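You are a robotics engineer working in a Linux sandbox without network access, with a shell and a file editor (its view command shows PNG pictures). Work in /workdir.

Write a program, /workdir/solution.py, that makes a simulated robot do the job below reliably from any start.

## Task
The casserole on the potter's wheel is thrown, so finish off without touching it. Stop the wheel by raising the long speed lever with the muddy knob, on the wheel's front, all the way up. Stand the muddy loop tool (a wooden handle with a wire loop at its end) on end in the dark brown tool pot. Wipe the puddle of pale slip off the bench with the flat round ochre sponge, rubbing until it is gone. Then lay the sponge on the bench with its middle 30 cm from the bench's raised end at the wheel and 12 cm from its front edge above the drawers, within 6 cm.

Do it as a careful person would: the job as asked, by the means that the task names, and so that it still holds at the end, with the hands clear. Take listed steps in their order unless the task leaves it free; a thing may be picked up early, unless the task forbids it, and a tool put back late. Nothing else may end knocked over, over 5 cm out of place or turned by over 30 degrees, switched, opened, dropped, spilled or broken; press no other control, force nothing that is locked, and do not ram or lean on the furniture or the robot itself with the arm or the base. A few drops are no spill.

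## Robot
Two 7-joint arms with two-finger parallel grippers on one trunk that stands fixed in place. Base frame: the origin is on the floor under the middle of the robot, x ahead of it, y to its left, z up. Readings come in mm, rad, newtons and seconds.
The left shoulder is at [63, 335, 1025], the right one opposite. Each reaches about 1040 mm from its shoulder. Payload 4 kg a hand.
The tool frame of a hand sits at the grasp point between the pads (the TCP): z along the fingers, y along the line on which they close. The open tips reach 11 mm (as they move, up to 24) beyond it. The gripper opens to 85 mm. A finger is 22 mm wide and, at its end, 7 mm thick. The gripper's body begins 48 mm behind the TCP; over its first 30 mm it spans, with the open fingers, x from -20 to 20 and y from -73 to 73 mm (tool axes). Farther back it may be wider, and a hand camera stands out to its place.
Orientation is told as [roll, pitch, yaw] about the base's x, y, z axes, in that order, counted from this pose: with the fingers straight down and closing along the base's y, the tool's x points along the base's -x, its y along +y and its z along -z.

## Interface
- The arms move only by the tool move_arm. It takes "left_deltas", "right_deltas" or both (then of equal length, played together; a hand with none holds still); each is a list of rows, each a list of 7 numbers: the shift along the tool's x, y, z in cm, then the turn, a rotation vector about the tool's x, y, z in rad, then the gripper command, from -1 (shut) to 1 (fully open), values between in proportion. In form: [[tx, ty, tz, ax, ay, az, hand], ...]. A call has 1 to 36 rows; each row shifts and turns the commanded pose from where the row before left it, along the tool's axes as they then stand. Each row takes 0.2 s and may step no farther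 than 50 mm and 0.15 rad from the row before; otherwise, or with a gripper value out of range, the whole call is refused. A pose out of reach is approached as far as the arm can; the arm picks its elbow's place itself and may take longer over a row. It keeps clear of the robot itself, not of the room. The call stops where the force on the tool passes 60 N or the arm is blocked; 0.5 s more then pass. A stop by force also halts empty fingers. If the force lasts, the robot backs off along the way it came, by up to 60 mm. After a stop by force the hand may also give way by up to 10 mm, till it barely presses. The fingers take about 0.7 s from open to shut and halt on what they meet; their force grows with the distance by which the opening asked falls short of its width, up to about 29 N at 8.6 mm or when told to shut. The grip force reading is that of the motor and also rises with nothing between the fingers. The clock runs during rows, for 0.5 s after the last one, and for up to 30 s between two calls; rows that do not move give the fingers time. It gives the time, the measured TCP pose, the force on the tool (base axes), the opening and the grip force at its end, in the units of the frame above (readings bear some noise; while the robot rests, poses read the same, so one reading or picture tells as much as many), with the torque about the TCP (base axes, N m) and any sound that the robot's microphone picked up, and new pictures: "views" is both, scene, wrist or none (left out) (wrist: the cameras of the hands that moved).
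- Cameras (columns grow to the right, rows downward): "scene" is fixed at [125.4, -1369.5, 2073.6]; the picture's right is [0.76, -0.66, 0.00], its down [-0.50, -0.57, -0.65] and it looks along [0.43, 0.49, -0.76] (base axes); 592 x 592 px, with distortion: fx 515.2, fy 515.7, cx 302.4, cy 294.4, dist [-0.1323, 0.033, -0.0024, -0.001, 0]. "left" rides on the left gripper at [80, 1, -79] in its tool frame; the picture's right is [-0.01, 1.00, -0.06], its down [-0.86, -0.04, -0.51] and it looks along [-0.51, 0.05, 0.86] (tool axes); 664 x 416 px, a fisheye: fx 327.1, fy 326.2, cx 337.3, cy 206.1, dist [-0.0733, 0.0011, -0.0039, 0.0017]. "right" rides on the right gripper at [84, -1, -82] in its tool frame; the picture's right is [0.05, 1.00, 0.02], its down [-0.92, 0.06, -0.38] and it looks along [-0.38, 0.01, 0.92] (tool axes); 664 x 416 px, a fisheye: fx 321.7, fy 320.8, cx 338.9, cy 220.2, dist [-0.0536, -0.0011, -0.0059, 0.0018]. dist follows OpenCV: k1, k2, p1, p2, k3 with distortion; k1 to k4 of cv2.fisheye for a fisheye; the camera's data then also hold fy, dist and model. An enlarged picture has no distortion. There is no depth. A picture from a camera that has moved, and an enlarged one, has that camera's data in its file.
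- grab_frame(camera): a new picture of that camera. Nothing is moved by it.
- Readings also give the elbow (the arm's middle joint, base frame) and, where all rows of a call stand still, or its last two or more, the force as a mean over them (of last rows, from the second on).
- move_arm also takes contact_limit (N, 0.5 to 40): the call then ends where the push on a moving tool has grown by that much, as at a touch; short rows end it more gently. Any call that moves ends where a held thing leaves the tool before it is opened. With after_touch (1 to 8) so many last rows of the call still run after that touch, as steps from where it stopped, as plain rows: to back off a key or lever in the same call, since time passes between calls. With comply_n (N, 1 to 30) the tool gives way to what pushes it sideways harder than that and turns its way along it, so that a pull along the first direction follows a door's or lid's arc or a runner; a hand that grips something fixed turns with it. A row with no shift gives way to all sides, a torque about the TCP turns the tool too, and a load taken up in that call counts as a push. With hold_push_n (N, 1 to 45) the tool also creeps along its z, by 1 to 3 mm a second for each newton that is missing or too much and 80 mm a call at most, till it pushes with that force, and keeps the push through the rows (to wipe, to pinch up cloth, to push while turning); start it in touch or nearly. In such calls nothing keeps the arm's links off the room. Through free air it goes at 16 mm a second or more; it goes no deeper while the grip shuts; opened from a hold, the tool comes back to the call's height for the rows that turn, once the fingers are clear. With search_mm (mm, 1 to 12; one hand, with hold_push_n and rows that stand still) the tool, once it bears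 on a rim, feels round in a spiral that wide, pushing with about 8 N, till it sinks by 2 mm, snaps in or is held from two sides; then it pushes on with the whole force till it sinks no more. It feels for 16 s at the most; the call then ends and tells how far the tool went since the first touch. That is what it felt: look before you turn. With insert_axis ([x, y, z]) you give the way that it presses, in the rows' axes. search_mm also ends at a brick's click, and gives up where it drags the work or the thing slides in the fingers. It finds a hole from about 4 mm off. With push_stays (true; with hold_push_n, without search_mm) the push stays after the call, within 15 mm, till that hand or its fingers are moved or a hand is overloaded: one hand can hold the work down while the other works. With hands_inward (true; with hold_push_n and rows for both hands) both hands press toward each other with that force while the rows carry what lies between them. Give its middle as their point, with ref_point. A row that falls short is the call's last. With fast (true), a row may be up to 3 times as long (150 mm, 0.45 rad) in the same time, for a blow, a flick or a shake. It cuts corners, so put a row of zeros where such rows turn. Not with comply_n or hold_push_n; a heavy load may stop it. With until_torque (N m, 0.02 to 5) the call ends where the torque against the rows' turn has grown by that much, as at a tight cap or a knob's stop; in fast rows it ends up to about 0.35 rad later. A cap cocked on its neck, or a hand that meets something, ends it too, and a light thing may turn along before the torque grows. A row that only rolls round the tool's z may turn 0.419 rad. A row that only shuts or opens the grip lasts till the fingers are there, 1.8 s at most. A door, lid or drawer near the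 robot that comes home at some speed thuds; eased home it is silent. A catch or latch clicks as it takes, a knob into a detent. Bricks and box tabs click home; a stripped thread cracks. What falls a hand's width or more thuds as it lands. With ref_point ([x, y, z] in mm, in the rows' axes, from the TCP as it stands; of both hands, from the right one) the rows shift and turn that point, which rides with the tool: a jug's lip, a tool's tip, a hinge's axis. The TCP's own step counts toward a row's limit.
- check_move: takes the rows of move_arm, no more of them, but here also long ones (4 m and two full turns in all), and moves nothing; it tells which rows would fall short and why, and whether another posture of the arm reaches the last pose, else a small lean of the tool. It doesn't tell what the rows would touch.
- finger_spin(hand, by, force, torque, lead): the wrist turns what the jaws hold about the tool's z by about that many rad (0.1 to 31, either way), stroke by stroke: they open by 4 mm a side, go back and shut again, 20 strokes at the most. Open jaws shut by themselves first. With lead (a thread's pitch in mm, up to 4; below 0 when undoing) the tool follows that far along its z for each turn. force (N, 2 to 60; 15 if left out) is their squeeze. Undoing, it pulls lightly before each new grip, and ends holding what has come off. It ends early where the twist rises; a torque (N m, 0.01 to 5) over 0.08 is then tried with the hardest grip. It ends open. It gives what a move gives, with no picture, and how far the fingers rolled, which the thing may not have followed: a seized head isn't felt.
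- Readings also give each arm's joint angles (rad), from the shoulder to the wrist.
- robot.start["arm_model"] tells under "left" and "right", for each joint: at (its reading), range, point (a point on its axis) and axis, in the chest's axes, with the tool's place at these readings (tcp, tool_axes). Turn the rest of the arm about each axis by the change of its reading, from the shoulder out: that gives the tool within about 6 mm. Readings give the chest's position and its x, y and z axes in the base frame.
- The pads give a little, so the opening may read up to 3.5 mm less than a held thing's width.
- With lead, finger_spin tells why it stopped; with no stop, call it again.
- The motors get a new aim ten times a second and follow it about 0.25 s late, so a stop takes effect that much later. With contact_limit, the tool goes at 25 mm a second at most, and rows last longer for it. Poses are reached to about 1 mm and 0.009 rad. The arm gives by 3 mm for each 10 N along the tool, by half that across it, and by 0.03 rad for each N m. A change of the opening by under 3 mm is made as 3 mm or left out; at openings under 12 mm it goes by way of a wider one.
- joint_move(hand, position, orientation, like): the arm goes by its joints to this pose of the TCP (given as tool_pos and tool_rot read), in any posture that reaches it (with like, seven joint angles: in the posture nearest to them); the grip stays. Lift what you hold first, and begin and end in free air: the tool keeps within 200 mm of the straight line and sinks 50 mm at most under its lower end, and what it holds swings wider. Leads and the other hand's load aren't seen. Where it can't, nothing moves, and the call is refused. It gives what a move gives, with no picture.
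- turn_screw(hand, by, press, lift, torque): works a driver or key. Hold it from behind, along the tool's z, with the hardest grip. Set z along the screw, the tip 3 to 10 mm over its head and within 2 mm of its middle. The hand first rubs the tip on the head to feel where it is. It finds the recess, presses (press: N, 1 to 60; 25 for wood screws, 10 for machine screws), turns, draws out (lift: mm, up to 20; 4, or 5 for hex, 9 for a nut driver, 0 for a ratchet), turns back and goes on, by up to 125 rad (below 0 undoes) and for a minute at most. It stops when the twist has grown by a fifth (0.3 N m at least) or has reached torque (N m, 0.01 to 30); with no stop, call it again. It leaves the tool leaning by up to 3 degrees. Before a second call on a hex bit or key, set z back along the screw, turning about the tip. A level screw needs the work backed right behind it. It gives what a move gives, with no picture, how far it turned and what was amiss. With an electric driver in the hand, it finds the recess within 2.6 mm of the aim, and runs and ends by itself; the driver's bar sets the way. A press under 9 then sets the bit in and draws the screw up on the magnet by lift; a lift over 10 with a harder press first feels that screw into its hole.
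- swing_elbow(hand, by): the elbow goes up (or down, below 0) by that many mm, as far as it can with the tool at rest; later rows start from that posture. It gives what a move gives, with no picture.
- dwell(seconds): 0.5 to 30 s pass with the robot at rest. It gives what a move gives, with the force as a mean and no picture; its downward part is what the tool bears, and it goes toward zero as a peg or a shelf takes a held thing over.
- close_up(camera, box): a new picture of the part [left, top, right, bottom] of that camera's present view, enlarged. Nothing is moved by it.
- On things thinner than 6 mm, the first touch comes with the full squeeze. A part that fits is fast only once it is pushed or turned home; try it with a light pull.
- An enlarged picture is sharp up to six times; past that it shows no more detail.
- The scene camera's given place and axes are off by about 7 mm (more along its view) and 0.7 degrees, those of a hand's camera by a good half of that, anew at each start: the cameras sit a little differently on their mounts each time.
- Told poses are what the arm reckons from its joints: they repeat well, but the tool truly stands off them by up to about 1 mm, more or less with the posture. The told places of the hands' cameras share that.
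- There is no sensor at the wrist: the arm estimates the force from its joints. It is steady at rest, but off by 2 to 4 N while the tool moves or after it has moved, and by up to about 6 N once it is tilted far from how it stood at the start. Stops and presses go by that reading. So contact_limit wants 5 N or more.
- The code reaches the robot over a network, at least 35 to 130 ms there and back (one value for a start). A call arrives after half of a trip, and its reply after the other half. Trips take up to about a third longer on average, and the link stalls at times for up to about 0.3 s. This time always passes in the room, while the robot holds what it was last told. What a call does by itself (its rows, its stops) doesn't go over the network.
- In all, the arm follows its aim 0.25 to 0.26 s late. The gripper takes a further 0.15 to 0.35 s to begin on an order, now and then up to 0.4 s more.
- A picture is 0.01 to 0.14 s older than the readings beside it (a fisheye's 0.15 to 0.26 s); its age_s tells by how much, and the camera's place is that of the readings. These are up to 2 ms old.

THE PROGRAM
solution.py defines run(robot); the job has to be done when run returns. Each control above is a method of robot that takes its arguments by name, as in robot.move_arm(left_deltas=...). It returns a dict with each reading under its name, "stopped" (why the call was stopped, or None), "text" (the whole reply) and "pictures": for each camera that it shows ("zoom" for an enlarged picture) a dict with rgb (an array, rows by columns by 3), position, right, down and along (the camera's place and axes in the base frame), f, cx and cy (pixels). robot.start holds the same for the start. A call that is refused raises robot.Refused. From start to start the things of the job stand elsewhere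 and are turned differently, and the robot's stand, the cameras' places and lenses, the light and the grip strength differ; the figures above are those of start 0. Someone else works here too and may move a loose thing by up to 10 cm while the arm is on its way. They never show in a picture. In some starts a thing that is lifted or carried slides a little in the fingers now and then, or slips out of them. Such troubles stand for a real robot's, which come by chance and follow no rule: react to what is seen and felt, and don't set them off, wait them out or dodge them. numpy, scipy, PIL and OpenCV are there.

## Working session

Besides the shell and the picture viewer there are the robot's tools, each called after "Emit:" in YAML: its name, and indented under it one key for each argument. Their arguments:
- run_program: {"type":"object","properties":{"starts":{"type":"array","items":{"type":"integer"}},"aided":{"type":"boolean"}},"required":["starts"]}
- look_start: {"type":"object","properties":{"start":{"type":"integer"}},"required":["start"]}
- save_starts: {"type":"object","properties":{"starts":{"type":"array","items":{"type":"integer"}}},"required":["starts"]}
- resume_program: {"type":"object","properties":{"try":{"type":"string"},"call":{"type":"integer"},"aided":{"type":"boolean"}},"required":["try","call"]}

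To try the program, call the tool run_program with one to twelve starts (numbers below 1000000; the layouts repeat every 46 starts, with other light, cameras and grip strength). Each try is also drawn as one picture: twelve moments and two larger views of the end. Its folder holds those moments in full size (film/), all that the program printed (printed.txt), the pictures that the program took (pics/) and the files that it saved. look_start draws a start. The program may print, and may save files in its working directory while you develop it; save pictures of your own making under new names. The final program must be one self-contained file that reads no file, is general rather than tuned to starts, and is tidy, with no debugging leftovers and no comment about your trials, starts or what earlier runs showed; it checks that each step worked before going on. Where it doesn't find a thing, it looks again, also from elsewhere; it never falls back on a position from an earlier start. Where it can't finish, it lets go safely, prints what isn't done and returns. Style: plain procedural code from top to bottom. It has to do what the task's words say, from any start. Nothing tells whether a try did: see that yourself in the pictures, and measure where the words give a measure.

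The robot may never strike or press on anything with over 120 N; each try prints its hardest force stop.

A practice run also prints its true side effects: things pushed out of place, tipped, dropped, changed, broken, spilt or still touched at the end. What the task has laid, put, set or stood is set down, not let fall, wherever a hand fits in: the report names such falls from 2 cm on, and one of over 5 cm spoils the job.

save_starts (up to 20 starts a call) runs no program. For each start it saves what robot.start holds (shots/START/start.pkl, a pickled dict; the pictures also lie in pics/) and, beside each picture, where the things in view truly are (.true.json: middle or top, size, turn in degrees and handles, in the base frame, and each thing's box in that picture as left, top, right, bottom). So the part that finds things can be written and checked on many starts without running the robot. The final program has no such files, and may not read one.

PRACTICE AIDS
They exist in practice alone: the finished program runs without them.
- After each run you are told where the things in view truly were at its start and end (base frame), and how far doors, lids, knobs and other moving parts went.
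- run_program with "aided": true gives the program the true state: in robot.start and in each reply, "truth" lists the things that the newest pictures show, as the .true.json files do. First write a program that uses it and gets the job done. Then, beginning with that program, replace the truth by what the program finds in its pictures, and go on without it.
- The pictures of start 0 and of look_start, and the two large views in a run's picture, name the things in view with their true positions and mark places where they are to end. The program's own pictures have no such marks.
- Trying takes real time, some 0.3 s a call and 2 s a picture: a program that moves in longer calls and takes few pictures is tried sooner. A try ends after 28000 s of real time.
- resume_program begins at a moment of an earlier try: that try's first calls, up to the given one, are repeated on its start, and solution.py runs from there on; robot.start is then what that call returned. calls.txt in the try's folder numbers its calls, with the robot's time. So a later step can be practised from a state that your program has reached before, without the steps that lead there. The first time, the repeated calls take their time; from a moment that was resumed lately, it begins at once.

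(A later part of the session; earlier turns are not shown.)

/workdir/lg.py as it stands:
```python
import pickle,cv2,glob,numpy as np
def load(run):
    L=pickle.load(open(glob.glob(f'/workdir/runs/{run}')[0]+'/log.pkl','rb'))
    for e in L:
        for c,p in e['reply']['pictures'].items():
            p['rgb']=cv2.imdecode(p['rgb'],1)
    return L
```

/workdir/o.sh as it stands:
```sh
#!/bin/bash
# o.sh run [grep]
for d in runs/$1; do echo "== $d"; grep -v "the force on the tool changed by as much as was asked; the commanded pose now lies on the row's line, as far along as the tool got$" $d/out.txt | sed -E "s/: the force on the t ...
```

Emit:
run_program:
  starts: [3,5,7,8,9,12,13,14,23,32,33,17]
  aided: true

```text
start 3: the program ran to its end; ended at 232 s after 116 calls; force stops 0; side effects: none; picture: runs/017_start3/film.png
truly, at the start (base frame, mm): wheel speed lever middle [639.0, 116.0, 537.0], turned to 20.0 degrees (shut 0.0, open 30.0); muddy loop tool middle [425.0, -337.0, 717.0], turned 55.0 degrees; brown tool pot middle [557.0, -479.0, 767.0], turned 59.0 degrees; muddy round sponge middle [682.0, -156.0, 721.0]; pottery bench top [641.0, -754.0, 710.0], turned -96.0 degrees
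truly, at the end (base frame, mm): wheel speed lever middle [639.0, 111.0, 551.0], turned to 0.0 degrees (shut 0.0, open 30.0); muddy loop tool middle [566.0, -493.0, 779.0], turned 132.0 degrees; brown tool pot middle [557.0, -479.0, 767.0], turned 59.0 degrees; muddy round sponge middle [452.0, -351.0, 721.0]; pottery bench top [641.0, -754.0, 710.0], turned -96.0 degrees
truly, parts that move: wheel speed lever turns from 0 (shut) to 30 (open) degrees: 20 at the start, -0 to 20 on the way, 0 at the end; wheel head turns from 0 (shut) to 360 (open) degrees: 25526.9 at the start, 25526.9 to 31988.7 on the way, 31988.7 at the end; wheel power switch turns from 0 (shut) to 24 (open) degrees: 24 at the start, 24 to 24 on the way, 24 at the end; wheel reverse switch turns from 0 (shut) to 24 (open) degrees: -0 at the start, -0 to -0 on the way, -0 at the end; calliper leg turns from 0 (shut) to 70 (open) degrees: 0 at the start, 0 to 0 on the way, 0 at the end; top bench drawer slides from 0 (shut) to 360 (open) mm: 0 at the start, 0 to 0 on the way, 0 at the end; middle bench drawer slides from 0 (shut) to 360 (open) mm: 0 at the start, 0 to 0 on the way, 0 at the end; banding wheel top turns from 0 (shut) to 360 (open) degrees: -0 at the start, -0 to -0 on the way, -0 at the end
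Done.

start 5: the program ran to its end; ended at 249 s after 134 calls; force stops 0; side effects: none; picture: runs/017_start5/film.png
truly, at the start (base frame, mm): wheel speed lever middle [592.0, 182.0, 542.0], turned to 20.0 degrees (shut 0.0, open 30.0); muddy loop tool middle [781.0, -223.0, 722.0], turned 139.0 degrees; brown tool pot middle [945.0, -259.0, 772.0], turned -42.0 degrees; muddy round sponge middle [818.0, 24.0, 726.0]; pottery bench top [1222.0, -419.0, 715.0], turned -50.0 degrees
truly, at the end (base frame, mm): wheel speed lever middle [596.0, 177.0, 556.0], turned to 0.0 degrees (shut 0.0, open 30.0); muddy loop tool middle [958.0, -253.0, 784.0], turned -166.0 degrees; brown tool pot middle [945.0, -259.0, 772.0], turned -42.0 degrees; muddy round sponge middle [797.0, -275.0, 726.0]; pottery bench top [1222.0, -419.0, 715.0], turned -50.0 degrees
truly, parts that move: wheel speed lever turns from 0 (shut) to 30 (open) degrees: 20 at the start, -0 to 20 on the way, 0 at the end; wheel head turns from 0 (shut) to 360 (open) degrees: 28187 at the start, 28187 to 34732.8 on the way, 34732.8 at the end; wheel power switch turns from 0 (shut) to 24 (open) degrees: 24 at the start, 24 to 24 on the way, 24 at the end; wheel reverse switch turns from 0 (shut) to 24 (open) degrees: -0 at the start, -0 to -0 on the way, -0 at the end; top bench drawer slides from 0 (shut) to 360 (open) mm: 0 at the start, 0 to 0 on the way, 0 at the end; calliper leg turns from 0 (shut) to 70 (open) degrees: 0 at the start, 0 to 0 on the way, 0 at the end; middle bench drawer slides from 0 (shut) to 360 (open) mm: 0 at the start, 0 to 0 on the way, 0 at the end; banding wheel top turns from 0 (shut) to 360 (open) degrees: -0 at the start, -0 to -0 on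 the way, -0 at the end
The attempt failed: the loop tool has moved
Done.

start 7: the program ran to its end; ended at 224 s after 116 calls; force stops 0; side effects: none; picture: runs/017_start7/film.png
truly, at the start (base frame, mm): wheel speed lever middle [703.0, 174.0, 535.0], turned to 20.0 degrees (shut 0.0, open 30.0); muddy loop tool middle [439.0, -316.0, 716.0], turned -120.0 degrees; brown tool pot middle [610.0, -345.0, 766.0], turned 69.0 degrees; muddy round sponge middle [750.0, -98.0, 720.0]; pottery bench top [718.0, -696.0, 708.0], turned -95.0 degrees; middle-sized clay ball middle [773.0, -329.0, 739.0]
truly, at the end (base frame, mm): wheel speed lever middle [703.0, 169.0, 549.0], turned to 0.0 degrees (shut 0.0, open 30.0); muddy loop tool middle [625.0, -352.0, 778.0], turned 157.0 degrees; brown tool pot middle [610.0, -345.0, 766.0], turned 69.0 degrees; muddy round sponge middle [512.0, -283.0, 720.0]; pottery bench top [718.0, -696.0, 708.0], turned -95.0 degrees
truly, parts that move: wheel speed lever turns from 0 (shut) to 30 (open) degrees: 20 at the start, -0 to 20 on the way, 0 at the end; wheel head turns from 0 (shut) to 360 (open) degrees: 22613.8 at the start, 22613.8 to 29435.8 on the way, 29435.8 at the end; wheel power switch turns from 0 (shut) to 24 (open) degrees: 24 at the start, 24 to 24 on the way, 24 at the end; wheel reverse switch turns from 0 (shut) to 24 (open) degrees: -0 at the start, -0 to -0 on the way, -0 at the end; calliper leg turns from 0 (shut) to 70 (open) degrees: 0 at the start, 0 to 0 on the way, 0 at the end; banding wheel top turns from 0 (shut) to 360 (open) degrees: -0 at the start, -0 to -0 on the way, -0 at the end; top bench drawer slides from 0 (shut) to 360 (open) mm: 0 at the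 start, 0 to 0 on the way, 0 at the end
Done.

start 8: the program ran to its end; ended at 215 s after 116 calls; force stops 0; side effects: none; picture: runs/017_start8/film.png
truly, at the start (base frame, mm): wheel speed lever middle [758.0, 113.0, 538.0], turned to 20.0 degrees (shut 0.0, open 30.0); muddy loop tool middle [599.0, -369.0, 718.0], turned 97.0 degrees; brown tool pot middle [765.0, -398.0, 768.0], turned 63.0 degrees; muddy round sponge middle [831.0, -153.0, 722.0]; pottery bench top [860.0, -751.0, 711.0], turned -89.0 degrees
truly, at the end (base frame, mm): wheel speed lever middle [758.0, 107.0, 552.0], turned to 0.0 degrees (shut 0.0, open 30.0); muddy loop tool middle [778.0, -380.0, 779.0], turned -127.0 degrees; brown tool pot middle [770.0, -391.0, 768.0], turned 52.0 degrees; muddy round sponge middle [624.0, -373.0, 722.0]; pottery bench top [860.0, -751.0, 711.0], turned -89.0 degrees
truly, parts that move: wheel speed lever turns from 0 (shut) to 30 (open) degrees: 20 at the start, -0 to 20 on the way, 0 at the end; wheel head turns from 0 (shut) to 360 (open) degrees: 22257.5 at the start, 22257.5 to 29137.1 on the way, 29137.1 at the end; wheel power switch turns from 0 (shut) to 24 (open) degrees: 24 at the start, 24 to 24 on the way, 24 at the end; wheel reverse switch turns from 0 (shut) to 24 (open) degrees: -0 at the start, -0 to -0 on the way, -0 at the end; calliper leg turns from 0 (shut) to 70 (open) degrees: 0 at the start, 0 to 0 on the way, 0 at the end; top bench drawer slides from 0 (shut) to 360 (open) mm: 0 at the start, 0 to 0 on the way, 0 at the end; middle bench drawer slides from 0 (shut) to 360 (open) mm: 0 at the start, 0 to 0 on the way, 0 at the end; banding wheel top turns from 0 (shut) to 360 (open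) degrees: -0 at the start, -0 to -0 on the way, -0 at the end
Done.

start 9: the program ran to its end; ended at 254 s after 118 calls; force stops 0; side effects: none; picture: runs/017_start9/film.png
truly, at the start (base frame, mm): wheel speed lever middle [761.0, 434.0, 543.0], turned to 20.0 degrees (shut 0.0, open 30.0); muddy loop tool middle [693.0, -117.0, 724.0], turned -142.0 degrees; brown tool pot middle [830.0, -145.0, 774.0], turned 6.0 degrees; muddy round sponge middle [863.0, 177.0, 728.0]; pottery bench top [956.0, -414.0, 716.0], turned -83.0 degrees
truly, at the end (base frame, mm): wheel speed lever middle [762.0, 428.0, 557.0], turned to 0.0 degrees (shut 0.0, open 30.0); muddy loop tool middle [846.0, -142.0, 786.0], turned -171.0 degrees; brown tool pot middle [830.0, -145.0, 774.0], turned 6.0 degrees; muddy round sponge middle [678.0, -60.0, 728.0]; pottery bench top [956.0, -414.0, 716.0], turned -83.0 degrees
truly, parts that move: wheel speed lever turns from 0 (shut) to 30 (open) degrees: 20 at the start, -0 to 20 on the way, 0 at the end; wheel head turns from 0 (shut) to 360 (open) degrees: 23705.6 at the start, 23705.6 to 31300.6 on the way, 31300.6 at the end; wheel power switch turns from 0 (shut) to 24 (open) degrees: 24 at the start, 24 to 24 on the way, 24 at the end; wheel reverse switch turns from 0 (shut) to 24 (open) degrees: -0 at the start, -0 to -0 on the way, -0 at the end; top bench drawer slides from 0 (shut) to 360 (open) mm: 0 at the start, 0 to 0 on the way, 0 at the end; calliper leg turns from 0 (shut) to 70 (open) degrees: 0 at the start, 0 to 0 on the way, 0 at the end; middle bench drawer slides from 0 (shut) to 360 (open) mm: 0 at the start, 0 to 0 on the way, 0 at the end; banding wheel top turns from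 0 (shut) to 360 (open) degrees: -0 at the start, -0 to -0 on the way, -0 at the end
Done.

start 12: the program ran to its end; ended at 233 s after 116 calls; force stops 0; side effects: none; picture: runs/017_start12/film.png
truly, at the start (base frame, mm): wheel speed lever middle [699.0, 275.0, 534.0], turned to 20.0 degrees (shut 0.0, open 30.0); muddy loop tool middle [469.0, -259.0, 714.0], turned -10.0 degrees; brown tool pot middle [672.0, -297.0, 764.0], turned -90.0 degrees; muddy round sponge middle [755.0, 5.0, 718.0]; pottery bench top [742.0, -594.0, 707.0], turned -93.0 degrees; middle-sized clay ball middle [786.0, -225.0, 738.0]; wet clay dab middle [726.0, 77.0, 720.0]; pointed wooden rib middle [811.0, -63.0, 710.0], turned -93.0 degrees
truly, at the end (base frame, mm): wheel speed lever middle [699.0, 269.0, 548.0], turned to 0.0 degrees (shut 0.0, open 30.0); muddy loop tool middle [677.0, -282.0, 776.0], turned -106.0 degrees; brown tool pot middle [672.0, -297.0, 764.0], turned -90.0 degrees; muddy round sponge middle [535.0, -200.0, 718.0]; pottery bench top [742.0, -594.0, 707.0], turned -93.0 degrees
truly, parts that move: wheel speed lever turns from 0 (shut) to 30 (open) degrees: 20 at the start, -0 to 20 on the way, 0 at the end; wheel head turns from 0 (shut) to 360 (open) degrees: 21528.9 at the start, 21528.9 to 28897.1 on the way, 28897.1 at the end; wheel power switch turns from 0 (shut) to 24 (open) degrees: 24 at the start, 24 to 24 on the way, 24 at the end; wheel reverse switch turns from 0 (shut) to 24 (open) degrees: -0 at the start, -0 to -0 on the way, -0 at the end; calliper leg turns from 0 (shut) to 70 (open) degrees: 0 at the start, 0 to 0 on the way, 0 at the end; top bench drawer slides from 0 (shut) to 360 (open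) mm: 0 at the start, 0 to 0 on the way, 0 at the end; banding wheel top turns from 0 (shut) to 360 (open) degrees: -0 at the start, -0 to -0 on the way, -0 at the end; middle bench drawer slides from 0 (shut) to 360 (open) mm: 0 at the start, 0 to 0 on the way, 0 at the end
Done.

start 13: the program ran to its end; ended at 265 s after 146 calls; force stops 0; side effects: none; picture: runs/017_start13/film.png
truly, at the start (base frame, mm): wheel speed lever middle [788.0, 32.0, 550.0], turned to 20.0 degrees (shut 0.0, open 30.0); muddy loop tool middle [608.0, -458.0, 730.0], turned -43.0 degrees; brown tool pot middle [772.0, -569.0, 780.0], turned -159.0 degrees; muddy round sponge middle [859.0, -234.0, 734.0]; pottery bench top [881.0, -833.0, 723.0], turned -90.0 degrees
truly, at the end (base frame, mm): wheel speed lever middle [788.0, 27.0, 564.0], turned to -0.0 degrees (shut 0.0, open 30.0); muddy loop tool middle [608.0, -458.0, 730.0], turned -43.0 degrees; brown tool pot middle [772.0, -569.0, 780.0], turned -159.0 degrees; muddy round sponge middle [859.0, -234.0, 734.0]; pottery bench top [881.0, -833.0, 723.0], turned -90.0 degrees
truly, parts that move: wheel speed lever turns from 0 (shut) to 30 (open) degrees: 20 at the start, -0 to 20 on the way, -0 at the end; wheel head turns from 0 (shut) to 360 (open) degrees: 26961.4 at the start, 26961.4 to 33906.5 on the way, 33906.5 at the end; wheel power switch turns from 0 (shut) to 24 (open) degrees: 24 at the start, 24 to 24 on the way, 24 at the end; wheel reverse switch turns from 0 (shut) to 24 (open) degrees: -0 at the start, -0 to -0 on the way, -0 at the end
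The attempt failed: the arm fell short
The attempt failed: the arm fell short
The attempt failed: the arm fell short
The attempt failed: the arm fell short
The attempt failed: the arm fell short
The attempt failed: the arm fell short
The attempt failed: the arm fell short
The attempt failed: the arm fell short
Not done: stop the wheel; stand the loop tool in the pot; wipe up the slip and lay the sponge at its place

start 14: the program ran to its end; ended at 219 s after 112 calls; force stops 0; side effects: none; picture: runs/017_start14/film.png
truly, at the start (base frame, mm): wheel speed lever middle [723.0, 119.0, 548.0], turned to 20.0 degrees (shut 0.0, open 30.0); muddy loop tool middle [560.0, -301.0, 728.0], turned 78.0 degrees; brown tool pot middle [621.0, -480.0, 778.0], turned 72.0 degrees; muddy round sponge middle [774.0, -152.0, 732.0]; pottery bench top [754.0, -750.0, 721.0], turned -94.0 degrees
truly, at the end (base frame, mm): wheel speed lever middle [722.0, 114.0, 562.0], turned to 0.0 degrees (shut 0.0, open 30.0); muddy loop tool middle [627.0, -495.0, 790.0], turned 106.0 degrees; brown tool pot middle [621.0, -480.0, 778.0], turned 72.0 degrees; muddy round sponge middle [552.0, -353.0, 732.0]; pottery bench top [754.0, -750.0, 721.0], turned -94.0 degrees
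truly, parts that move: wheel speed lever turns from 0 (shut) to 30 (open) degrees: 20 at the start, -0 to 20 on the way, 0 at the end; wheel head turns from 0 (shut) to 360 (open) degrees: 22628.8 at the start, 22628.8 to 29753.2 on the way, 29753.2 at the end; wheel power switch turns from 0 (shut) to 24 (open) degrees: 24 at the start, 24 to 24 on the way, 24 at the end; wheel reverse switch turns from 0 (shut) to 24 (open) degrees: -0 at the start, -0 to -0 on the way, -0 at the end; calliper leg turns from 0 (shut) to 70 (open) degrees: 0 at the start, 0 to 0 on the way, 0 at the end; top bench drawer slides from 0 (shut) to 360 (open) mm: 0 at the start, 0 to 0 on the way, 0 at the end; middle bench drawer slides from 0 (shut) to 360 (open) mm: 0 at the start, 0 to 0 on the way, 0 at the end; banding wheel top turns from 0 (shut) to 360 (open) degrees: -0 at the start, -0 to -0 on the way, -0 at the end
Done.

start 23: the program ran to its end; ended at 288 s after 151 calls; force stops 0; side effects: none; picture: runs/017_start23/film.png
truly, at the start (base frame, mm): wheel speed lever middle [738.0, 196.0, 547.0], turned to 20.0 degrees (shut 0.0, open 30.0); muddy loop tool middle [563.0, -284.0, 727.0], turned -132.0 degrees; brown tool pot middle [712.0, -394.0, 777.0], turned -49.0 degrees; muddy round sponge middle [818.0, -68.0, 731.0]; pottery bench top [862.0, -665.0, 720.0], turned -88.0 degrees
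truly, at the end (base frame, mm): wheel speed lever middle [738.0, 190.0, 561.0], turned to 0.0 degrees (shut 0.0, open 30.0); muddy loop tool middle [729.0, -387.0, 789.0], turned -155.0 degrees; brown tool pot middle [712.0, -394.0, 777.0], turned -49.0 degrees; muddy round sponge middle [616.0, -290.0, 731.0]; pottery bench top [862.0, -665.0, 720.0], turned -88.0 degrees
truly, parts that move: wheel speed lever turns from 0 (shut) to 30 (open) degrees: 20 at the start, -0 to 20 on the way, 0 at the end; wheel head turns from 0 (shut) to 360 (open) degrees: 22197.9 at the start, 22197.9 to 29152.6 on the way, 29152.6 at the end; wheel power switch turns from 0 (shut) to 24 (open) degrees: 24 at the start, 24 to 24 on the way, 24 at the end; wheel reverse switch turns from 0 (shut) to 24 (open) degrees: -0 at the start, -0 to -0 on the way, -0 at the end; calliper leg turns from 0 (shut) to 70 (open) degrees: 0 at the start, 0 to 0 on the way, 0 at the end; top bench drawer slides from 0 (shut) to 360 (open) mm: 0 at the start, 0 to 0 on the way, 0 at the end; middle bench drawer slides from 0 (shut) to 360 (open) mm: 0 at the start, 0 to 0 on the way, 0 at the end; banding wheel top turns from 0 (shut) to 360 (open) degrees: -0 at the start, -0 to -0 on the way, -0 at the end
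The attempt failed: the loop tool has moved
Done.

start 32: the program ran to its end; ended at 213 s after 112 calls; force stops 0; side effects: none; picture: runs/017_start32/film.png
truly, at the start (base frame, mm): wheel speed lever middle [630.0, 221.0, 537.0], turned to 20.0 degrees (shut 0.0, open 30.0); muddy loop tool middle [512.0, -224.0, 717.0], turned 86.0 degrees; brown tool pot middle [628.0, -286.0, 767.0], turned 138.0 degrees; muddy round sponge middle [722.0, -39.0, 721.0]; pottery bench top [790.0, -634.0, 710.0], turned -86.0 degrees; wet clay dab middle [683.0, 28.0, 722.0]
truly, at the end (base frame, mm): wheel speed lever middle [631.0, 216.0, 551.0], turned to -0.0 degrees (shut 0.0, open 30.0); muddy loop tool middle [613.0, -291.0, 778.0], turned 26.0 degrees; brown tool pot middle [628.0, -286.0, 767.0], turned 138.0 degrees; muddy round sponge middle [518.0, -263.0, 721.0]; pottery bench top [790.0, -634.0, 710.0], turned -86.0 degrees
truly, parts that move: wheel speed lever turns from 0 (shut) to 30 (open) degrees: 20 at the start, -0 to 20 on the way, -0 at the end; wheel head turns from 0 (shut) to 360 (open) degrees: 22896 at the start, 22896 to 29329.1 on the way, 29329.1 at the end; wheel power switch turns from 0 (shut) to 24 (open) degrees: 24 at the start, 24 to 24 on the way, 24 at the end; wheel reverse switch turns from 0 (shut) to 24 (open) degrees: -0 at the start, -0 to -0 on the way, -0 at the end; calliper leg turns from 0 (shut) to 70 (open) degrees: 0 at the start, 0 to 0 on the way, 0 at the end; top bench drawer slides from 0 (shut) to 360 (open) mm: 0 at the start, 0 to 0 on the way, 0 at the end; middle bench drawer slides from 0 (shut) to 360 (open) mm: 0 at the start, 0 to 0 on the way, 0 at the end; banding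 wheel top turns from 0 (shut) to 360 (open) degrees: -0 at the start, -0 to -0 on the way, -0 at the end
Done.

start 33: the program ran to its end; ended at 234 s after 112 calls; force stops 0; side effects: none; picture: runs/017_start33/film.png
truly, at the start (base frame, mm): wheel speed lever middle [704.0, 271.0, 539.0], turned to 20.0 degrees (shut 0.0, open 30.0); muddy loop tool middle [529.0, -150.0, 719.0], turned 123.0 degrees; brown tool pot middle [671.0, -264.0, 769.0], turned -80.0 degrees; muddy round sponge middle [757.0, 0.0, 723.0]; pottery bench top [739.0, -598.0, 712.0], turned -94.0 degrees
truly, at the end (base frame, mm): wheel speed lever middle [704.0, 266.0, 553.0], turned to 0.0 degrees (shut 0.0, open 30.0); muddy loop tool middle [682.0, -253.0, 781.0], turned -139.0 degrees; brown tool pot middle [671.0, -264.0, 769.0], turned -80.0 degrees; muddy round sponge middle [532.0, -201.0, 723.0]; pottery bench top [739.0, -598.0, 712.0], turned -94.0 degrees
truly, parts that move: wheel speed lever turns from 0 (shut) to 30 (open) degrees: 20 at the start, -0 to 20 on the way, 0 at the end; wheel head turns from 0 (shut) to 360 (open) degrees: 22160.7 at the start, 22160.7 to 29877.6 on the way, 29877.6 at the end; wheel power switch turns from 0 (shut) to 24 (open) degrees: 24 at the start, 24 to 24 on the way, 24 at the end; wheel reverse switch turns from 0 (shut) to 24 (open) degrees: -0 at the start, -0 to -0 on the way, -0 at the end; calliper leg turns from 0 (shut) to 70 (open) degrees: 0 at the start, 0 to 0 on the way, 0 at the end; top bench drawer slides from 0 (shut) to 360 (open) mm: 0 at the start, 0 to 0 on the way, 0 at the end; middle bench drawer slides from 0 (shut) to 360 (open) mm: 0 at the start, 0 to 0 on the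 way, 0 at the end; banding wheel top turns from 0 (shut) to 360 (open) degrees: -0 at the start, -0 to -0 on the way, -0 at the end
Done.

start 17: the program ran to its end; ended at 293 s after 172 calls; force stops 0; side effects: none; picture: runs/017_start17/film.png
truly, at the start (base frame, mm): wheel speed lever middle [811.0, -325.0, 534.0], turned to 20.0 degrees (shut 0.0, open 30.0); muddy loop tool middle [300.0, -576.0, 714.0], turned -73.0 degrees; brown tool pot middle [385.0, -694.0, 764.0], turned 48.0 degrees; muddy round sponge middle [678.0, -567.0, 718.0]; pottery bench top [281.0, -1015.0, 706.0], turned -134.0 degrees; middle-sized clay ball middle [553.0, -762.0, 737.0]; wet clay dab middle [703.0, -493.0, 719.0]
truly, at the end (base frame, mm): wheel speed lever middle [807.0, -329.0, 547.0], turned to 0.0 degrees (shut 0.0, open 30.0); muddy loop tool middle [398.0, -687.0, 775.0], turned -160.0 degrees; brown tool pot middle [385.0, -694.0, 764.0], turned 48.0 degrees; muddy round sponge middle [377.0, -580.0, 718.0]; pottery bench top [281.0, -1015.0, 706.0], turned -134.0 degrees
truly, parts that move: wheel speed lever turns from 0 (shut) to 30 (open) degrees: 20 at the start, -0 to 20 on the way, 0 at the end; wheel head turns from 0 (shut) to 360 (open) degrees: 33285.4 at the start, 33285.4 to 39991.7 on the way, 39991.7 at the end; wheel power switch turns from 0 (shut) to 24 (open) degrees: 24 at the start, 24 to 24 on the way, 24 at the end; wheel reverse switch turns from 0 (shut) to 24 (open) degrees: -0 at the start, -0 to -0 on the way, -0 at the end; calliper leg turns from 0 (shut) to 70 (open) degrees: 0 at the start, 0 to 0 on the way, 0 at the end; top bench drawer slides from 0 (shut) to 360 (open) mm: 0 at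 the start, 0 to 0 on the way, 0 at the end; banding wheel top turns from 0 (shut) to 360 (open) degrees: -0 at the start, -0 to -0 on the way, -0 at the end; middle bench drawer slides from 0 (shut) to 360 (open) mm: 0 at the start, 0 to 0 on the way, 0 at the end
The attempt failed: stopped in row 4 (right hand): the held thing left the tool; the commanded pose is now the measured one
The attempt failed: stopped in row 2 (right hand): the held thing left the tool; the commanded pose is now the measured one
Done.
```

```bash
cd /workdir && ./o.sh 017_start13 . 260 | head -50; ./o.sh 017_start8 . 200 | sed -n 20,80p
```

```text
== runs/017_start13
bench 1.0 ERR [3.2 0.3 -8. -0.1]
 approach the lever left 1.2
lever left [45. -20.] [234.8 144. -177.5] 12.80 ERR [0.9 0.8 -3.5] now 20.0
 push None [-3.5, 12.8, -9.0]
The attempt failed: the arm fell short
 approach the lever left 0.1
 approach the lever left 0.2
 approach the lever left 0.3
lever left [25. 0.] [233. 144.2 -173.2] 32.36 ERR [-0.9 1.1 0.8] now 0.0
 push None [1.0, 11.1, -11.8]
The attempt failed: the arm fell short
 approach the lever left 0.3
 approach the lever left 0.3
 approach the lever left 0.4
lever left [15. 10.] [233.3 144.6 -173.3] 32.27 ERR [-0.6 1.5 0.7] now -0.0
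 push None [3.7, 11.0, -13.6]
The attempt failed: the arm fell short
 approach the lever left 0.2
 approach the lever left 0.3
 approach the lever left 0.4
lever left [25. 0.] [233.6 144.4 -173.8] 32.36 ERR [-0.3 1.2 0.2] now -0.0
 push None [0.7, 10.0, -11.4]
The attempt failed: the arm fell short
 approach the lever left 0.2
 approach the lever left 0.4
 approach the lever left 0.5
lever left [25. 20.] [232.9 143.4 -172.8] 32.09 ERR [-1.1 0.2 1.2] now -0.0
 push None [-3.3, 8.7, -10.6]
The attempt failed: the arm fell short
 approach the lever left 0.4
 approach the lever left 0.6
 approach the lever left 0.5
lever left [15. 20.] [232.8 143.2 -172.6] 31.92 ERR [-1.1 0.1 1.4] now -0.0
 push None [2.5, 11.1, -14.9]
The attempt failed: the arm fell short
 approach the lever left 0.3
 approach the lever left 0.8
 approach the lever left 0.3
lever left [25. 0.] [233.1 143.8 -173.2] 32.27 ERR [-0.9 0.6 0.8] now 0.0
 push None [0.0, 10.1, -14.1]
The attempt failed: the arm fell short
 approach the lever left 0.5
 approach the lever left 0.6
 approach the lever left 0.4
lever left [15. 10.] [233.2 144.4 -173.5] 32.36 ERR [-0.7 1.3 0.5] now 0.0
 push None [4.7, 10.1, -14.6]
The attempt failed: the arm fell short
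Not done: stop the wheel; stand the loop tool in the pot; wipe up the slip and lay the sponge at its place
cpu 39.3 calls 147 sim 264.7
 seek the loop tool [82.4 -403.1 0. ] right [84.2 -404. 0. ] 202 91
tool [84.2 -404. 1.7] ERR [1.1 1.3 -1. ] -0.1
 scene pot [237.6 -319.7] [60 62]
 approach the loop tool right 0.2
tool grip right 20 [24. 0.]
 stays [-50 77 77 77 77 61] ERR [1.1 1.3 -1. ] -0.1
 stays [-58 79 75 78 66 66] ERR [1.1 1.3 -1. ] -0.1
 stays [-67 28 21 21 13 27] ERR [1.1 1.3 -1. ] -0.1
 width 15.1 [-2.5, -0.2, 3.0]
 approach the middle of the bench right 0.4
 approach the pot right 0.8
in pot [0. 180. 30.] 15 0.5 HELD [1.9 0.6 0.2] tilt 86
 scene pot [242.3 -313. ] [56 60]
 held? 15.1 37.5
 lowered 34.20 None [-0.6, -1.2, -3.0] HELD [1.4 0.7 -0.5] tilt 86
 scene pot None [0 56]
 held? 15.1 37.8
 lowered 0.40 None [0.4, -1.4, -1.8] HELD [1.6 0. -0.1] tilt 86
 approach the pot right 0.3
 seek the pot [262.2 -325.3 115. ] right [266.5 -318.7 115. ] [41 58]
 ochre in pot 112
pot [266.5 -318.7] True ERR [0.7 0.3]
 approach the puddle right 0.1
 seek the puddle [231. -167.5 0. ] right [230. -166.9 0. ] [41 58]
 approach the sponge right 0.1
 seek the sponge [330.2 -81.3 0. ] right [330.2 -80.3 0. ] [66 69]
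 approach the sponge right 0.7
sponge grip right [20. 18.] 0.0 [329.6 -81.3] [62 66] ERR [1.7 1.1]
 held? 47.2 4.3
 approach the puddle right 0.6
rub -10.0 0.0 12 SPG [22.8 0.5 17.3] tilt None f 4.3
 rubbed [0.5, -1.1, 2.4] SPG [23.6 2. 15.2] tilt None f 5.0
 held? 47.2 3.7
 approach the wiped place right 2.7
 slip left 0 unseen 0 []
 approach a place on the bench right 0.1
 approach the sponge right 0.2
laid [121.8 -299. ] [61 66] ERR [0. 0.]
 approach the wiped place right 0.1
 slip left 0 unseen 0 []
Done.
cpu 27.2 calls 117 sim 215.2
```

```bash
cd /workdir && cat tr.py; python tr.py 017_start13 5 36 2>&1 | cut -c1-220; grep -n "#" runs/017_start13/out.txt | head -12 | cut -c1-330
```

```text
from pt import *
import sys
run,a,b=sys.argv[1],int(sys.argv[2]),int(sys.argv[3]); name=sys.argv[4] if len(sys.argv)>4 else 'muddy loop tool'
L=load(run); t=0
for n,e in enumerate(L):
    r=e['reply']
    if 'left_tool_pos' in r: now=r; t=r['time_s']
    if a<=n<=b and e['bench'] is not None:
        job=fake(now,e['bench']); h=e['job'].get('busy') or 'right'; T=pose(job,h)
        q=[q for q in r.get('truth',[]) if q['name']==name]
        print(n,e['call'][:5],[s for s in e['stack'] if s not in('play','move','go','call')][0],'t%.1f'%t,h[0],T[:3,3].round(),'tilt%.0f hd%.0f'%(np.arccos(-T[2,2])/DEG,np.arctan2(T[0,1],-T[1,1])/DEG),'w',opening(job,h),now[h+'_gripper_force'],'F',now[h+'_contact_force'],*([local(job,q[0]['centre']).round(),q[0].get('tilt')] if q else []),'STOP' if r.get('stopped') else '')
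5 dwell picture t17.1 r [ 329. -501. 1140.] tilt41 hd37 w 85.2 0.2 F [1.0, -1.1, 0.7] [ 608. -458.  730.] 1 
6 grab_ picture t17.1 r [ 329. -501. 1140.] tilt41 hd37 w 85.2 0.2 F [1.0, -1.1, 0.7] [ 608. -458.  730.] 1 
7 move_ approach t25.4 l [126. 349.  69.] tilt30 hd-10 w 85.2 0.0 F [-0.2, 2.7, 0.8] [  74. -305.   15.] 1 
8 dwell picture t26.4 l [126. 349.  69.] tilt30 hd-10 w 85.2 0.1 F [-0.3, 2.7, -0.2] [  74. -305.   15.] 1 
9 grab_ picture t26.4 l [126. 349.  69.] tilt30 hd-10 w 85.2 0.1 F [-0.3, 2.7, -0.2] [  74. -305.   15.] 1 
10 move_ raise_lever t28.3 l [ 170.  348. -123.] tilt44 hd-13 w 13.7 0.1 F [-0.2, 1.6, 2.4] [  74. -305.   15.] 1 
11 dwell picture t29.4 l [ 168.  347. -125.] tilt44 hd-14 w 13.7 0.0 F [0.9, 1.7, 2.5] [  74. -305.   15.] 1 
12 grab_ picture t29.4 l [ 168.  347. -125.] tilt44 hd-14 w 13.7 0.0 F [0.9, 1.7, 2.5] [  74. -305.   15.] 1 
13 move_ raise_lever t32.1 l [ 206.  336. -161.] tilt44 hd-14 w 13.7 0.1 F [0.4, 0.8, 1.4] [  74. -305.   15.] 1 
14 move_ raise_lever t34.8 l [ 209.  326. -114.] tilt41 hd-14 w 14.4 1.0 F [-3.8, 6.4, -3.7] [  74. -305.   15.] 1 
15 move_ raise_lever t38.8 l [209. 312. -82.] tilt42 hd-16 w 14.8 2.6 F [-3.5, 12.8, -9.0] [  74. -305.   15.] 1 
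16 move_ raise_lever t40.6 l [176. 303. -43.] tilt44 hd-15 w 13.7 0.1 F [0.0, 1.3, 1.4] [  74. -305.   15.] 1 
17 move_ back_off t43.6 l [142. 299. 200.] tilt44 hd-15 w 13.7 0.1 F [0.2, -1.7, 0.5] [  74. -305.   15.] 1 
18 move_ set_fingers t45.4 l [141. 299. 200.] tilt43 hd-15 w 85.2 0.2 F [1.3, 0.1, 0.4] [  74. -305.   15.] 1 
19 move_ approach t47.2 l [ 58. 274. 156.] tilt36 hd0 w 85.2 0.1 F [0.5, 1.5, 1.3] [  74. -305.   15.] 1 
20 dwell picture t48.3 l [ 58. 274. 155.] tilt36 hd0 w 85.2 0.0 F [0.5, 1.2, 1.2] [  74. -305.   15.] 1 
21 grab_ picture t48.3 l [ 58. 274. 155.] tilt36 hd0 w 85.2 0.0 F [0.5, 1.2, 1.2] [  74. -305.   15.] 1 
22 move_ approach t50.5 l [-38. 199.  73.] tilt56 hd15 w 85.2 0.0 F [1.9, 1.5, 2.8] [  74. -305.   15.] 1 
23 dwell picture t51.5 l [-37. 199.  73.] tilt56 hd15 w 85.2 0.2 F [1.8, 1.9, 2.6] [  74. -305.   15.] 1 
24 grab_ picture t51.5 l [-37. 199.  73.] tilt56 hd15 w 85.2 0.2 F [1.8, 1.9, 2.6] [  74. -305.   15.] 1 
25 move_ approach t56.3 l [ 90. 280.  97.] tilt57 hd0 w 85.2 0.1 F [0.1, 1.8, 1.7] [  74. -305.   15.] 1 
26 dwell picture t57.3 l [ 90. 280.  97.] tilt57 hd0 w 85.2 0.1 F [0.1, 1.8, 1.8] [  74. -305.   15.] 1 
27 grab_ picture t57.3 l [ 90. 280.  97.] tilt57 hd0 w 85.2 0.1 F [0.1, 1.8, 1.8] [  74. -305.   15.] 1 
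28 move_ raise_lever t59.7 l [158. 313. -80.] tilt69 hd-0 w 14.4 0.1 F [0.5, 1.9, 1.8] [  74. -305.   15.] 1 
29 dwell picture t60.8 l [158. 313. -80.] tilt69 hd-0 w 14.4 0.1 F [0.5, 1.9, 1.9] [  74. -305.   15.] 1 
30 grab_ picture t60.8 l [158. 313. -80.] tilt69 hd-0 w 14.4 0.1 F [0.5, 1.9, 1.9] [  74. -305.   15.] 1 
31 move_ raise_lever t64.4 l [ 214.  323. -102.] tilt69 hd-0 w 14.4 0.1 F [-1.0, 1.9, 1.7] [  74. -305.   15.] 1 
32 move_ raise_lever t65.9 l [218. 319. -93.] tilt69 hd-0 w 14.4 0.0 F [-1.7, 3.2, 1.2] [  74. -305.   15.] 1 
33 move_ raise_lever t68.4 l [215. 318. -87.] tilt70 hd-0 w 14.0 0.0 F [1.0, 11.1, -11.8] [  74. -305.   15.] 1 
34 move_ raise_lever t70.3 l [161. 301. -69.] tilt70 hd0 w 14.4 0.1 F [0.9, 1.6, 2.6] [  74. -305.   15.] 1 
35 move_ back_off t73.6 l [116. 291. 201.] tilt70 hd0 w 14.4 0.1 F [1.9, 1.3, 1.6] [  74. -305.   15.] 1 
36 move_ set_fingers t75.6 l [116. 291. 200.] tilt70 hd0 w 85.2 0.0 F [1.9, 1.3, 1.4] [  74. -305.   15.] 1 
```

```bash
cd /workdir && python - <<'E'
import pickle,numpy as np
log=pickle.load(open('runs/017_start8/log.pkl','rb'))
last=None
for i,e in enumerate(log):
    for t in e['reply'].get('truth',[]):
        if t['name']=='brown tool pot':
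            c=(tuple(t['centre']),t.get('yaw'))
            if c!=last: print(i,e['call'],e['stack'][:4],c); last=c
            else: print(i,end=' ')
E
python tr.py 017_start8 50 80 2>&1 | cut -c1-220
```

```text
0 start ['run', '<module>', '_run_code', '_run_module_as_main'] ((765.0, -398.0, 768.0), 63.0)
1 2 3 4 5 6 7 8 9 10 11 12 13 14 15 16 17 18 19 20 21 22 23 24 25 26 27 28 29 30 31 32 33 34 35 36 37 38 39 40 41 42 43 44 45 46 47 48 49 50 51 52 53 54 55 56 57 58 59 60 61 62 move_arm ['play', 'move', 'approach', 'lower_into_pot'] ((770.0, -391.0, 768.0), 52.0)
63 64 65 66 67 68 69 70 71 72 73 74 75 76 77 78 79 80 81 82 83 84 85 86 87 88 89 90 91 92 93 94 95 96 97 98 99 100 101 102 103 104 105 106 107 108 109 110 111 112 113 114 115 116 50 move_ pick_tool t90.5 r [  87. -427.   80.] tilt24 hd-82 w 42.5 0.1 F [-2.4, 0.2, 0.7] [  79. -379.    6.] 1 
51 dwell picture t91.5 r [  87. -427.   81.] tilt24 hd-82 w 42.5 0.0 F [-2.4, 0.2, 0.7] [  79. -379.    6.] 1 
52 grab_ picture t91.5 r [  87. -427.   81.] tilt24 hd-82 w 42.5 0.0 F [-2.4, 0.2, 0.7] [  79. -379.    6.] 1 
53 move_ pick_tool t92.9 r [  87. -428.   47.] tilt24 hd-82 w 42.5 0.1 F [-1.7, -0.8, -0.3] [  79. -379.    6.] 1 
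54 dwell picture t94.0 r [  87. -428.   48.] tilt24 hd-82 w 42.5 0.0 F [-1.8, -0.9, -0.4] [  79. -379.    6.] 1 
55 grab_ picture t94.0 r [  87. -428.   48.] tilt24 hd-82 w 42.5 0.0 F [-1.8, -0.9, -0.4] [  79. -379.    6.] 1 
56 move_ pick_tool t95.4 r [  88. -428.   25.] tilt24 hd-82 w 42.5 0.1 F [-2.6, 1.7, 0.3] [  79. -379.    6.] 1 
57 dwell picture t96.4 r [  87. -428.   25.] tilt24 hd-82 w 42.5 0.0 F [-2.8, 1.6, 0.1] [  79. -379.    6.] 1 
58 grab_ picture t96.4 r [  87. -428.   25.] tilt24 hd-82 w 42.5 0.0 F [-2.8, 1.6, 0.1] [  79. -379.    6.] 1 
59 move_ set_fingers t98.0 r [  88. -429.   26.] tilt24 hd-82 w 15.1 37.8 F [-2.5, -0.2, 3.0] [  79. -379.    7.] 3 
60 move_ pick_tool t99.0 r [  87. -427.   40.] tilt24 hd-82 w 15.1 37.6 F [-2.5, 0.0, -0.8] [  78. -378.   20.] 3 
61 move_ approach t100.3 r [ 147. -428.   50.] tilt24 hd-83 w 15.1 37.7 F [-1.9, -0.7, 0.1] [ 139. -378.   31.] 3 
62 move_ approach t105.3 r [ 250. -148.  155.] tilt61 hd15 w 15.1 37.3 F [-0.4, -1.5, -2.7] [ 263. -145.  103.] 86 
63 move_ lower_into_pot t108.4 r [ 251. -329.  274.] tilt61 hd15 w 15.1 38.6 F [-0.2, -1.1, -2.4] [ 265. -325.  222.] 86 
64 close close_up t108.4 r [ 251. -329.  274.] tilt61 hd15 w 15.1 38.6 F [-0.2, -1.1, -2.4] [ 265. -326.  222.] 86 
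65 dwell still_held t109.7 r [ 251. -329.  274.] tilt61 hd15 w 15.1 37.5 F [0.5, -1.2, -1.1] [ 265. -326.  222.] 86 
66 move_ lower_into_pot t114.9 r [ 250. -329.  159.] tilt61 hd15 w 15.1 37.7 F [-0.6, -1.2, -3.0] [ 264. -326.  107.] 86 
67 close close_up t114.9 r [ 250. -329.  159.] tilt61 hd15 w 15.1 37.7 F [-0.6, -1.2, -3.0] [ 264. -326.  107.] 86 
68 dwell still_held t116.1 r [ 250. -329.  159.] tilt61 hd15 w 15.1 37.8 F [-0.6, -1.3, -3.0] [ 264. -326.  106.] 86 
69 move_ lower_into_pot t118.1 r [ 251. -328.  125.] tilt61 hd15 w 15.1 37.6 F [0.4, -1.4, -1.8] [ 264. -325.   73.] 86 
70 move_ set_fingers t119.6 r [ 250. -329.  125.] tilt61 hd15 w 29.9 0.0 F [0.5, -1.4, -1.5] [ 274. -308.   67.] 74 
71 move_ lower_into_pot t121.2 r [ 212. -338.  147.] tilt61 hd15 w 29.9 0.0 F [-0.2, -2.0, -2.2] [ 274. -308.   67.] 74 
72 move_ lower_into_pot t122.8 r [ 212. -339.  237.] tilt61 hd15 w 85.3 0.0 F [-0.1, -1.1, -1.5] [ 274. -308.   67.] 74 
73 move_ approach t125.6 r [ 209. -311.  263.] tilt16 hd-15 w 85.3 0.1 F [-0.4, -1.1, -0.7] [ 274. -308.   67.] 74 
74 dwell picture t126.6 r [ 209. -311.  263.] tilt16 hd-15 w 85.3 0.0 F [-0.9, -0.8, -0.1] [ 274. -308.   67.] 74 
75 grab_ picture t126.6 r [ 209. -311.  263.] tilt16 hd-15 w 85.3 0.0 F [-0.9, -0.8, -0.1] [ 274. -308.   67.] 74 
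76 move_ approach t131.0 r [ 177. -167.  229.] tilt16 hd-0 w 85.3 0.1 F [-0.8, 0.1, -0.3] [ 274. -308.   67.] 74 
77 dwell picture t132.1 r [ 177. -167.  229.] tilt16 hd-0 w 85.3 0.0 F [-1.2, 0.4, 0.0] [ 274. -308.   67.] 74 
78 grab_ picture t132.1 r [ 177. -167.  229.] tilt16 hd-0 w 85.3 0.0 F [-1.2, 0.4, 0.0] [ 274. -308.   67.] 74 
79 move_ approach t135.5 r [275. -81. 178.] tilt16 hd-0 w 85.3 0.1 F [0.0, -0.3, -0.4] [ 274. -308.   67.] 74 
80 dwell picture t136.5 r [275. -81. 179.] tilt16 hd-0 w 85.3 0.1 F [1.3, -0.3, 0.9] [ 274. -308.   67.] 74 
```

```bash
cd /workdir && python - <<'E'
from pt import *
L=load('017_start13')
for n in (15,33,34):
    print(n,len(L[n]['kw'].get('left_deltas',[])),{k:v for k,v in L[n]['kw'].items() if 'deltas' not in k}); print(L[n]['reply']['text'])
E
./o.sh "01[67]_*" "push|lever after" 160 | paste - - - | cut -c1-200
```

```text
15 17 {'contact_limit': 13}
time_s: 38.8
left_tool_pos: [744.7, 158.9, 633.2]
left_tool_rot: [-0.506, 0.562, 2.58]
left_contact_force: [-3.5, 12.8, -9.0]
left_moment: [-0.25, 0.35, 0.16]
left_gripper_width: 14.8
left_gripper_force: 2.6
left_joint angles: [0.253, 1.306, -0.304, 1.442, -1.11, -0.682, 1.422]
left_elbow: [454.0, 233.8, 1136.9]
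right_tool_pos: [329.2, -501.1, 1139.7]
right_tool_rot: [0.039, 0.709, -2.471]
right_contact_force: [1.3, -2.3, 1.5]
right_moment: [0.22, 0.49, 0.55]
right_gripper_width: 85.2
right_gripper_force: 0.0
right_joint angles: [-0.974, -0.009, 0.253, 1.808, -0.677, 1.567, 1.965]
right_elbow: [54.0, -331.1, 1446.1]
left joints allow a turn about the tool's z of: [5.585, -5.585]
chest position: [0.4, 0.4, 1025.0]
chest axes: [[1.0, 0.0, -0.0001], [0.0, 1.0, -0.0002], [0.0001, 0.0002, 1.0]]
33 9 {'contact_limit': 21}
time_s: 68.4
left_tool_pos: [750.6, 165.3, 628.2]
left_tool_rot: [-1.078, 0.756, 2.227]
left_contact_force: [1.0, 11.1, -11.8]
left_moment: [-0.38, 0.52, -0.17]
left_gripper_width: 14.0
left_gripper_force: 0.0
left_joint angles: [0.522, 1.531, -0.037, 1.408, -0.901, -1.115, 0.946]
left_elbow: [427.0, 125.0, 1042.0]
right_tool_pos: [329.4, -501.1, 1139.6]
right_tool_rot: [0.039, 0.709, -2.471]
right_contact_force: [1.1, -2.6, 1.0]
right_moment: [0.26, 0.25, 0.51]
right_gripper_width: 85.2
right_gripper_force: 0.1
right_joint angles: [-0.972, -0.009, 0.253, 1.808, -0.677, 1.567, 1.965]
right_elbow: [54.0, -331.1, 1446.1]
left joints allow a turn about the tool's z of: [5.585, -5.061]
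chest position: [0.6, 0.4, 1025.0]
chest axes: [[1.0, 0.0, -0.0003], [0.0, 1.0, -0.0002], [0.0003, 0.0002, 1.0]]
34 7 {}
time_s: 70.3
left_tool_pos: [696.5, 148.0, 646.3]
left_tool_rot: [-1.009, 0.889, 2.251]
left_contact_force: [0.9, 1.6, 2.6]
left_moment: [-0.14, 0.38, -0.28]
left_gripper_width: 14.4
left_gripper_force: 0.1
left_joint angles: [0.543, 1.482, -0.091, 1.625, -0.806, -1.269, 0.695]
left_elbow: [420.9, 118.0, 1063.0]
right_tool_pos: [329.1, -501.3, 1139.6]
right_tool_rot: [0.039, 0.709, -2.471]
right_contact_force: [1.6, -2.7, 0.6]
right_moment: [0.32, 0.26, 0.55]
right_gripper_width: 85.2
right_gripper_force: 0.0
right_joint angles: [-0.972, -0.009, 0.253, 1.808, -0.677, 1.567, 1.965]
right_elbow: [54.0, -331.1, 1446.1]
left joints allow a turn about the tool's z of: [4.538, -5.061]
chest position: [0.3, 0.2, 1025.0]
chest axes: [[1.0, 0.0, 0.0], [0.0, 1.0, 0.0], [0.0, 0.0, 1.0]]
== runs/016_start16	 push stopped in row 16 (right hand) [1.9, 0.4, -1.1]	 lever after 33.07 ERR [1. 1.3 -5.3] now 0.0
== runs/016_start19	 push stopped in row 12 (left hand) [-3.3, 4.2, -3.7]	 lever after 31.74 ERR [0. -0.2 1.5] now -0.0
== runs/016_start20	 push stopped in row 16 (left hand) [0.3, 1.3, -2.0]	 lever after 31.92 ERR [-0.6 0.2 1. ] now 0.0
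== runs/016_start21	 push stopped in row 16 (left hand) [1.6, 2.0, 1.3]	 lever after 32.36 ERR [-0.5 1.7 -0.2] now 0.0
== runs/016_start25	 push stopped in row 12 (left hand) [-2.5, 4.3, -0.5]	 lever after 31.12 ERR [1.6 -1.7 -0.5] now 0.0
== runs/016_start26	 push stopped in row 15 (right hand) [-3.2, 4.7, -0.3]	 lever after 30.58 ERR [0.9 -2.1 0.1] now 0.0
== runs/016_start28	 push stopped in row 13 (left hand) [-0.7, 2.1, 0.4]	 lever after 32.09 ERR [0.9 0.5 -1.2] now 0.0
== runs/016_start31	 push stopped in row 14 (left hand) [0.2, 0.3, -0.5]	 lever after 32.18 ERR [0.7 1.1 -0.1] now 0.0
== runs/016_start6	 push stopped in row 14 (left hand) [-1.5, -0.8, -1.2]	 lever after 31.56 ERR [4.8 -2.8 -4.2] now 0.0
== runs/016_start64	 push stopped in row 18 (left hand) [-1.8, 1.8, -2.5]	 lever after 32.00 ERR [8.4 1.5 -5.2] now 0.0
== runs/017_start12	 push stopped in row 15 (left hand) [1.9, 1.9, -1.9]	 lever after 31.56 ERR [2.4 -0.1 0.2] now 0.0
== runs/017_start13	 push None [-3.5, 12.8, -9.0]	 push None [1.0, 11.1, -11.8]
 push None [3.7, 11.0, -13.6]	 push None [0.7, 10.0, -11.4]	 push None [-3.3, 8.7, -10.6]
 push None [2.5, 11.1, -14.9]	 push None [0.0, 10.1, -14.1]	 push None [4.7, 10.1, -14.6]
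== runs/017_start14	 push stopped in row 16 (left hand) [0.6, 0.2, -0.7]	 lever after 31.74 ERR [0.7 -0.8 0.3] now 0.0
== runs/017_start17	 push stopped in row 14 (right hand) [-2.7, 2.1, -6.8]	 lever after 31.74 ERR [-0.7 -0. 1.6] now 0.0
== runs/017_start23	 push stopped in row 17 (left hand) [-2.6, -2.1, -1.8]	 lever after 32.54 ERR [0.3 0.7 -1.8] now 0.0
== runs/017_start3	 push stopped in row 13 (left hand) [-1.4, -0.1, -4.0]	 lever after 31.38 ERR [0.6 0.4 1. ] now 0.0
== runs/017_start32	 push stopped in row 13 (left hand) [-0.4, 1.2, -2.6]	 lever after 31.38 ERR [-0.8 -2. 0.7] now -0.0
== runs/017_start33	 push stopped in row 17 (left hand) [-2.9, 0.3, -1.6]	 lever after 33.34 ERR [-1.7 0. -3.1] now 0.0
== runs/017_start5	 push stopped in row 13 (left hand) [-0.1, 0.1, -0.1]	 lever after 32.45 ERR [0.4 -2.7 -2.3] now 0.0
== runs/017_start7	 push stopped in row 13 (left hand) [-3.2, 3.0, -2.0]	 lever after 31.38 ERR [1.1 0.3 2.1] now 0.0
== runs/017_start8	 push stopped in row 17 (left hand) [-1.2, 0.7, -3.6]	 lever after 31.83 ERR [1.1 -0.2 -1.3] now 0.0
== runs/017_start9	 push stopped in row 17 (left hand) [-0.4, 2.9, 0.3]	 lever after 32.27 ERR [1.8 2.5 -1.6] now 0.0
```

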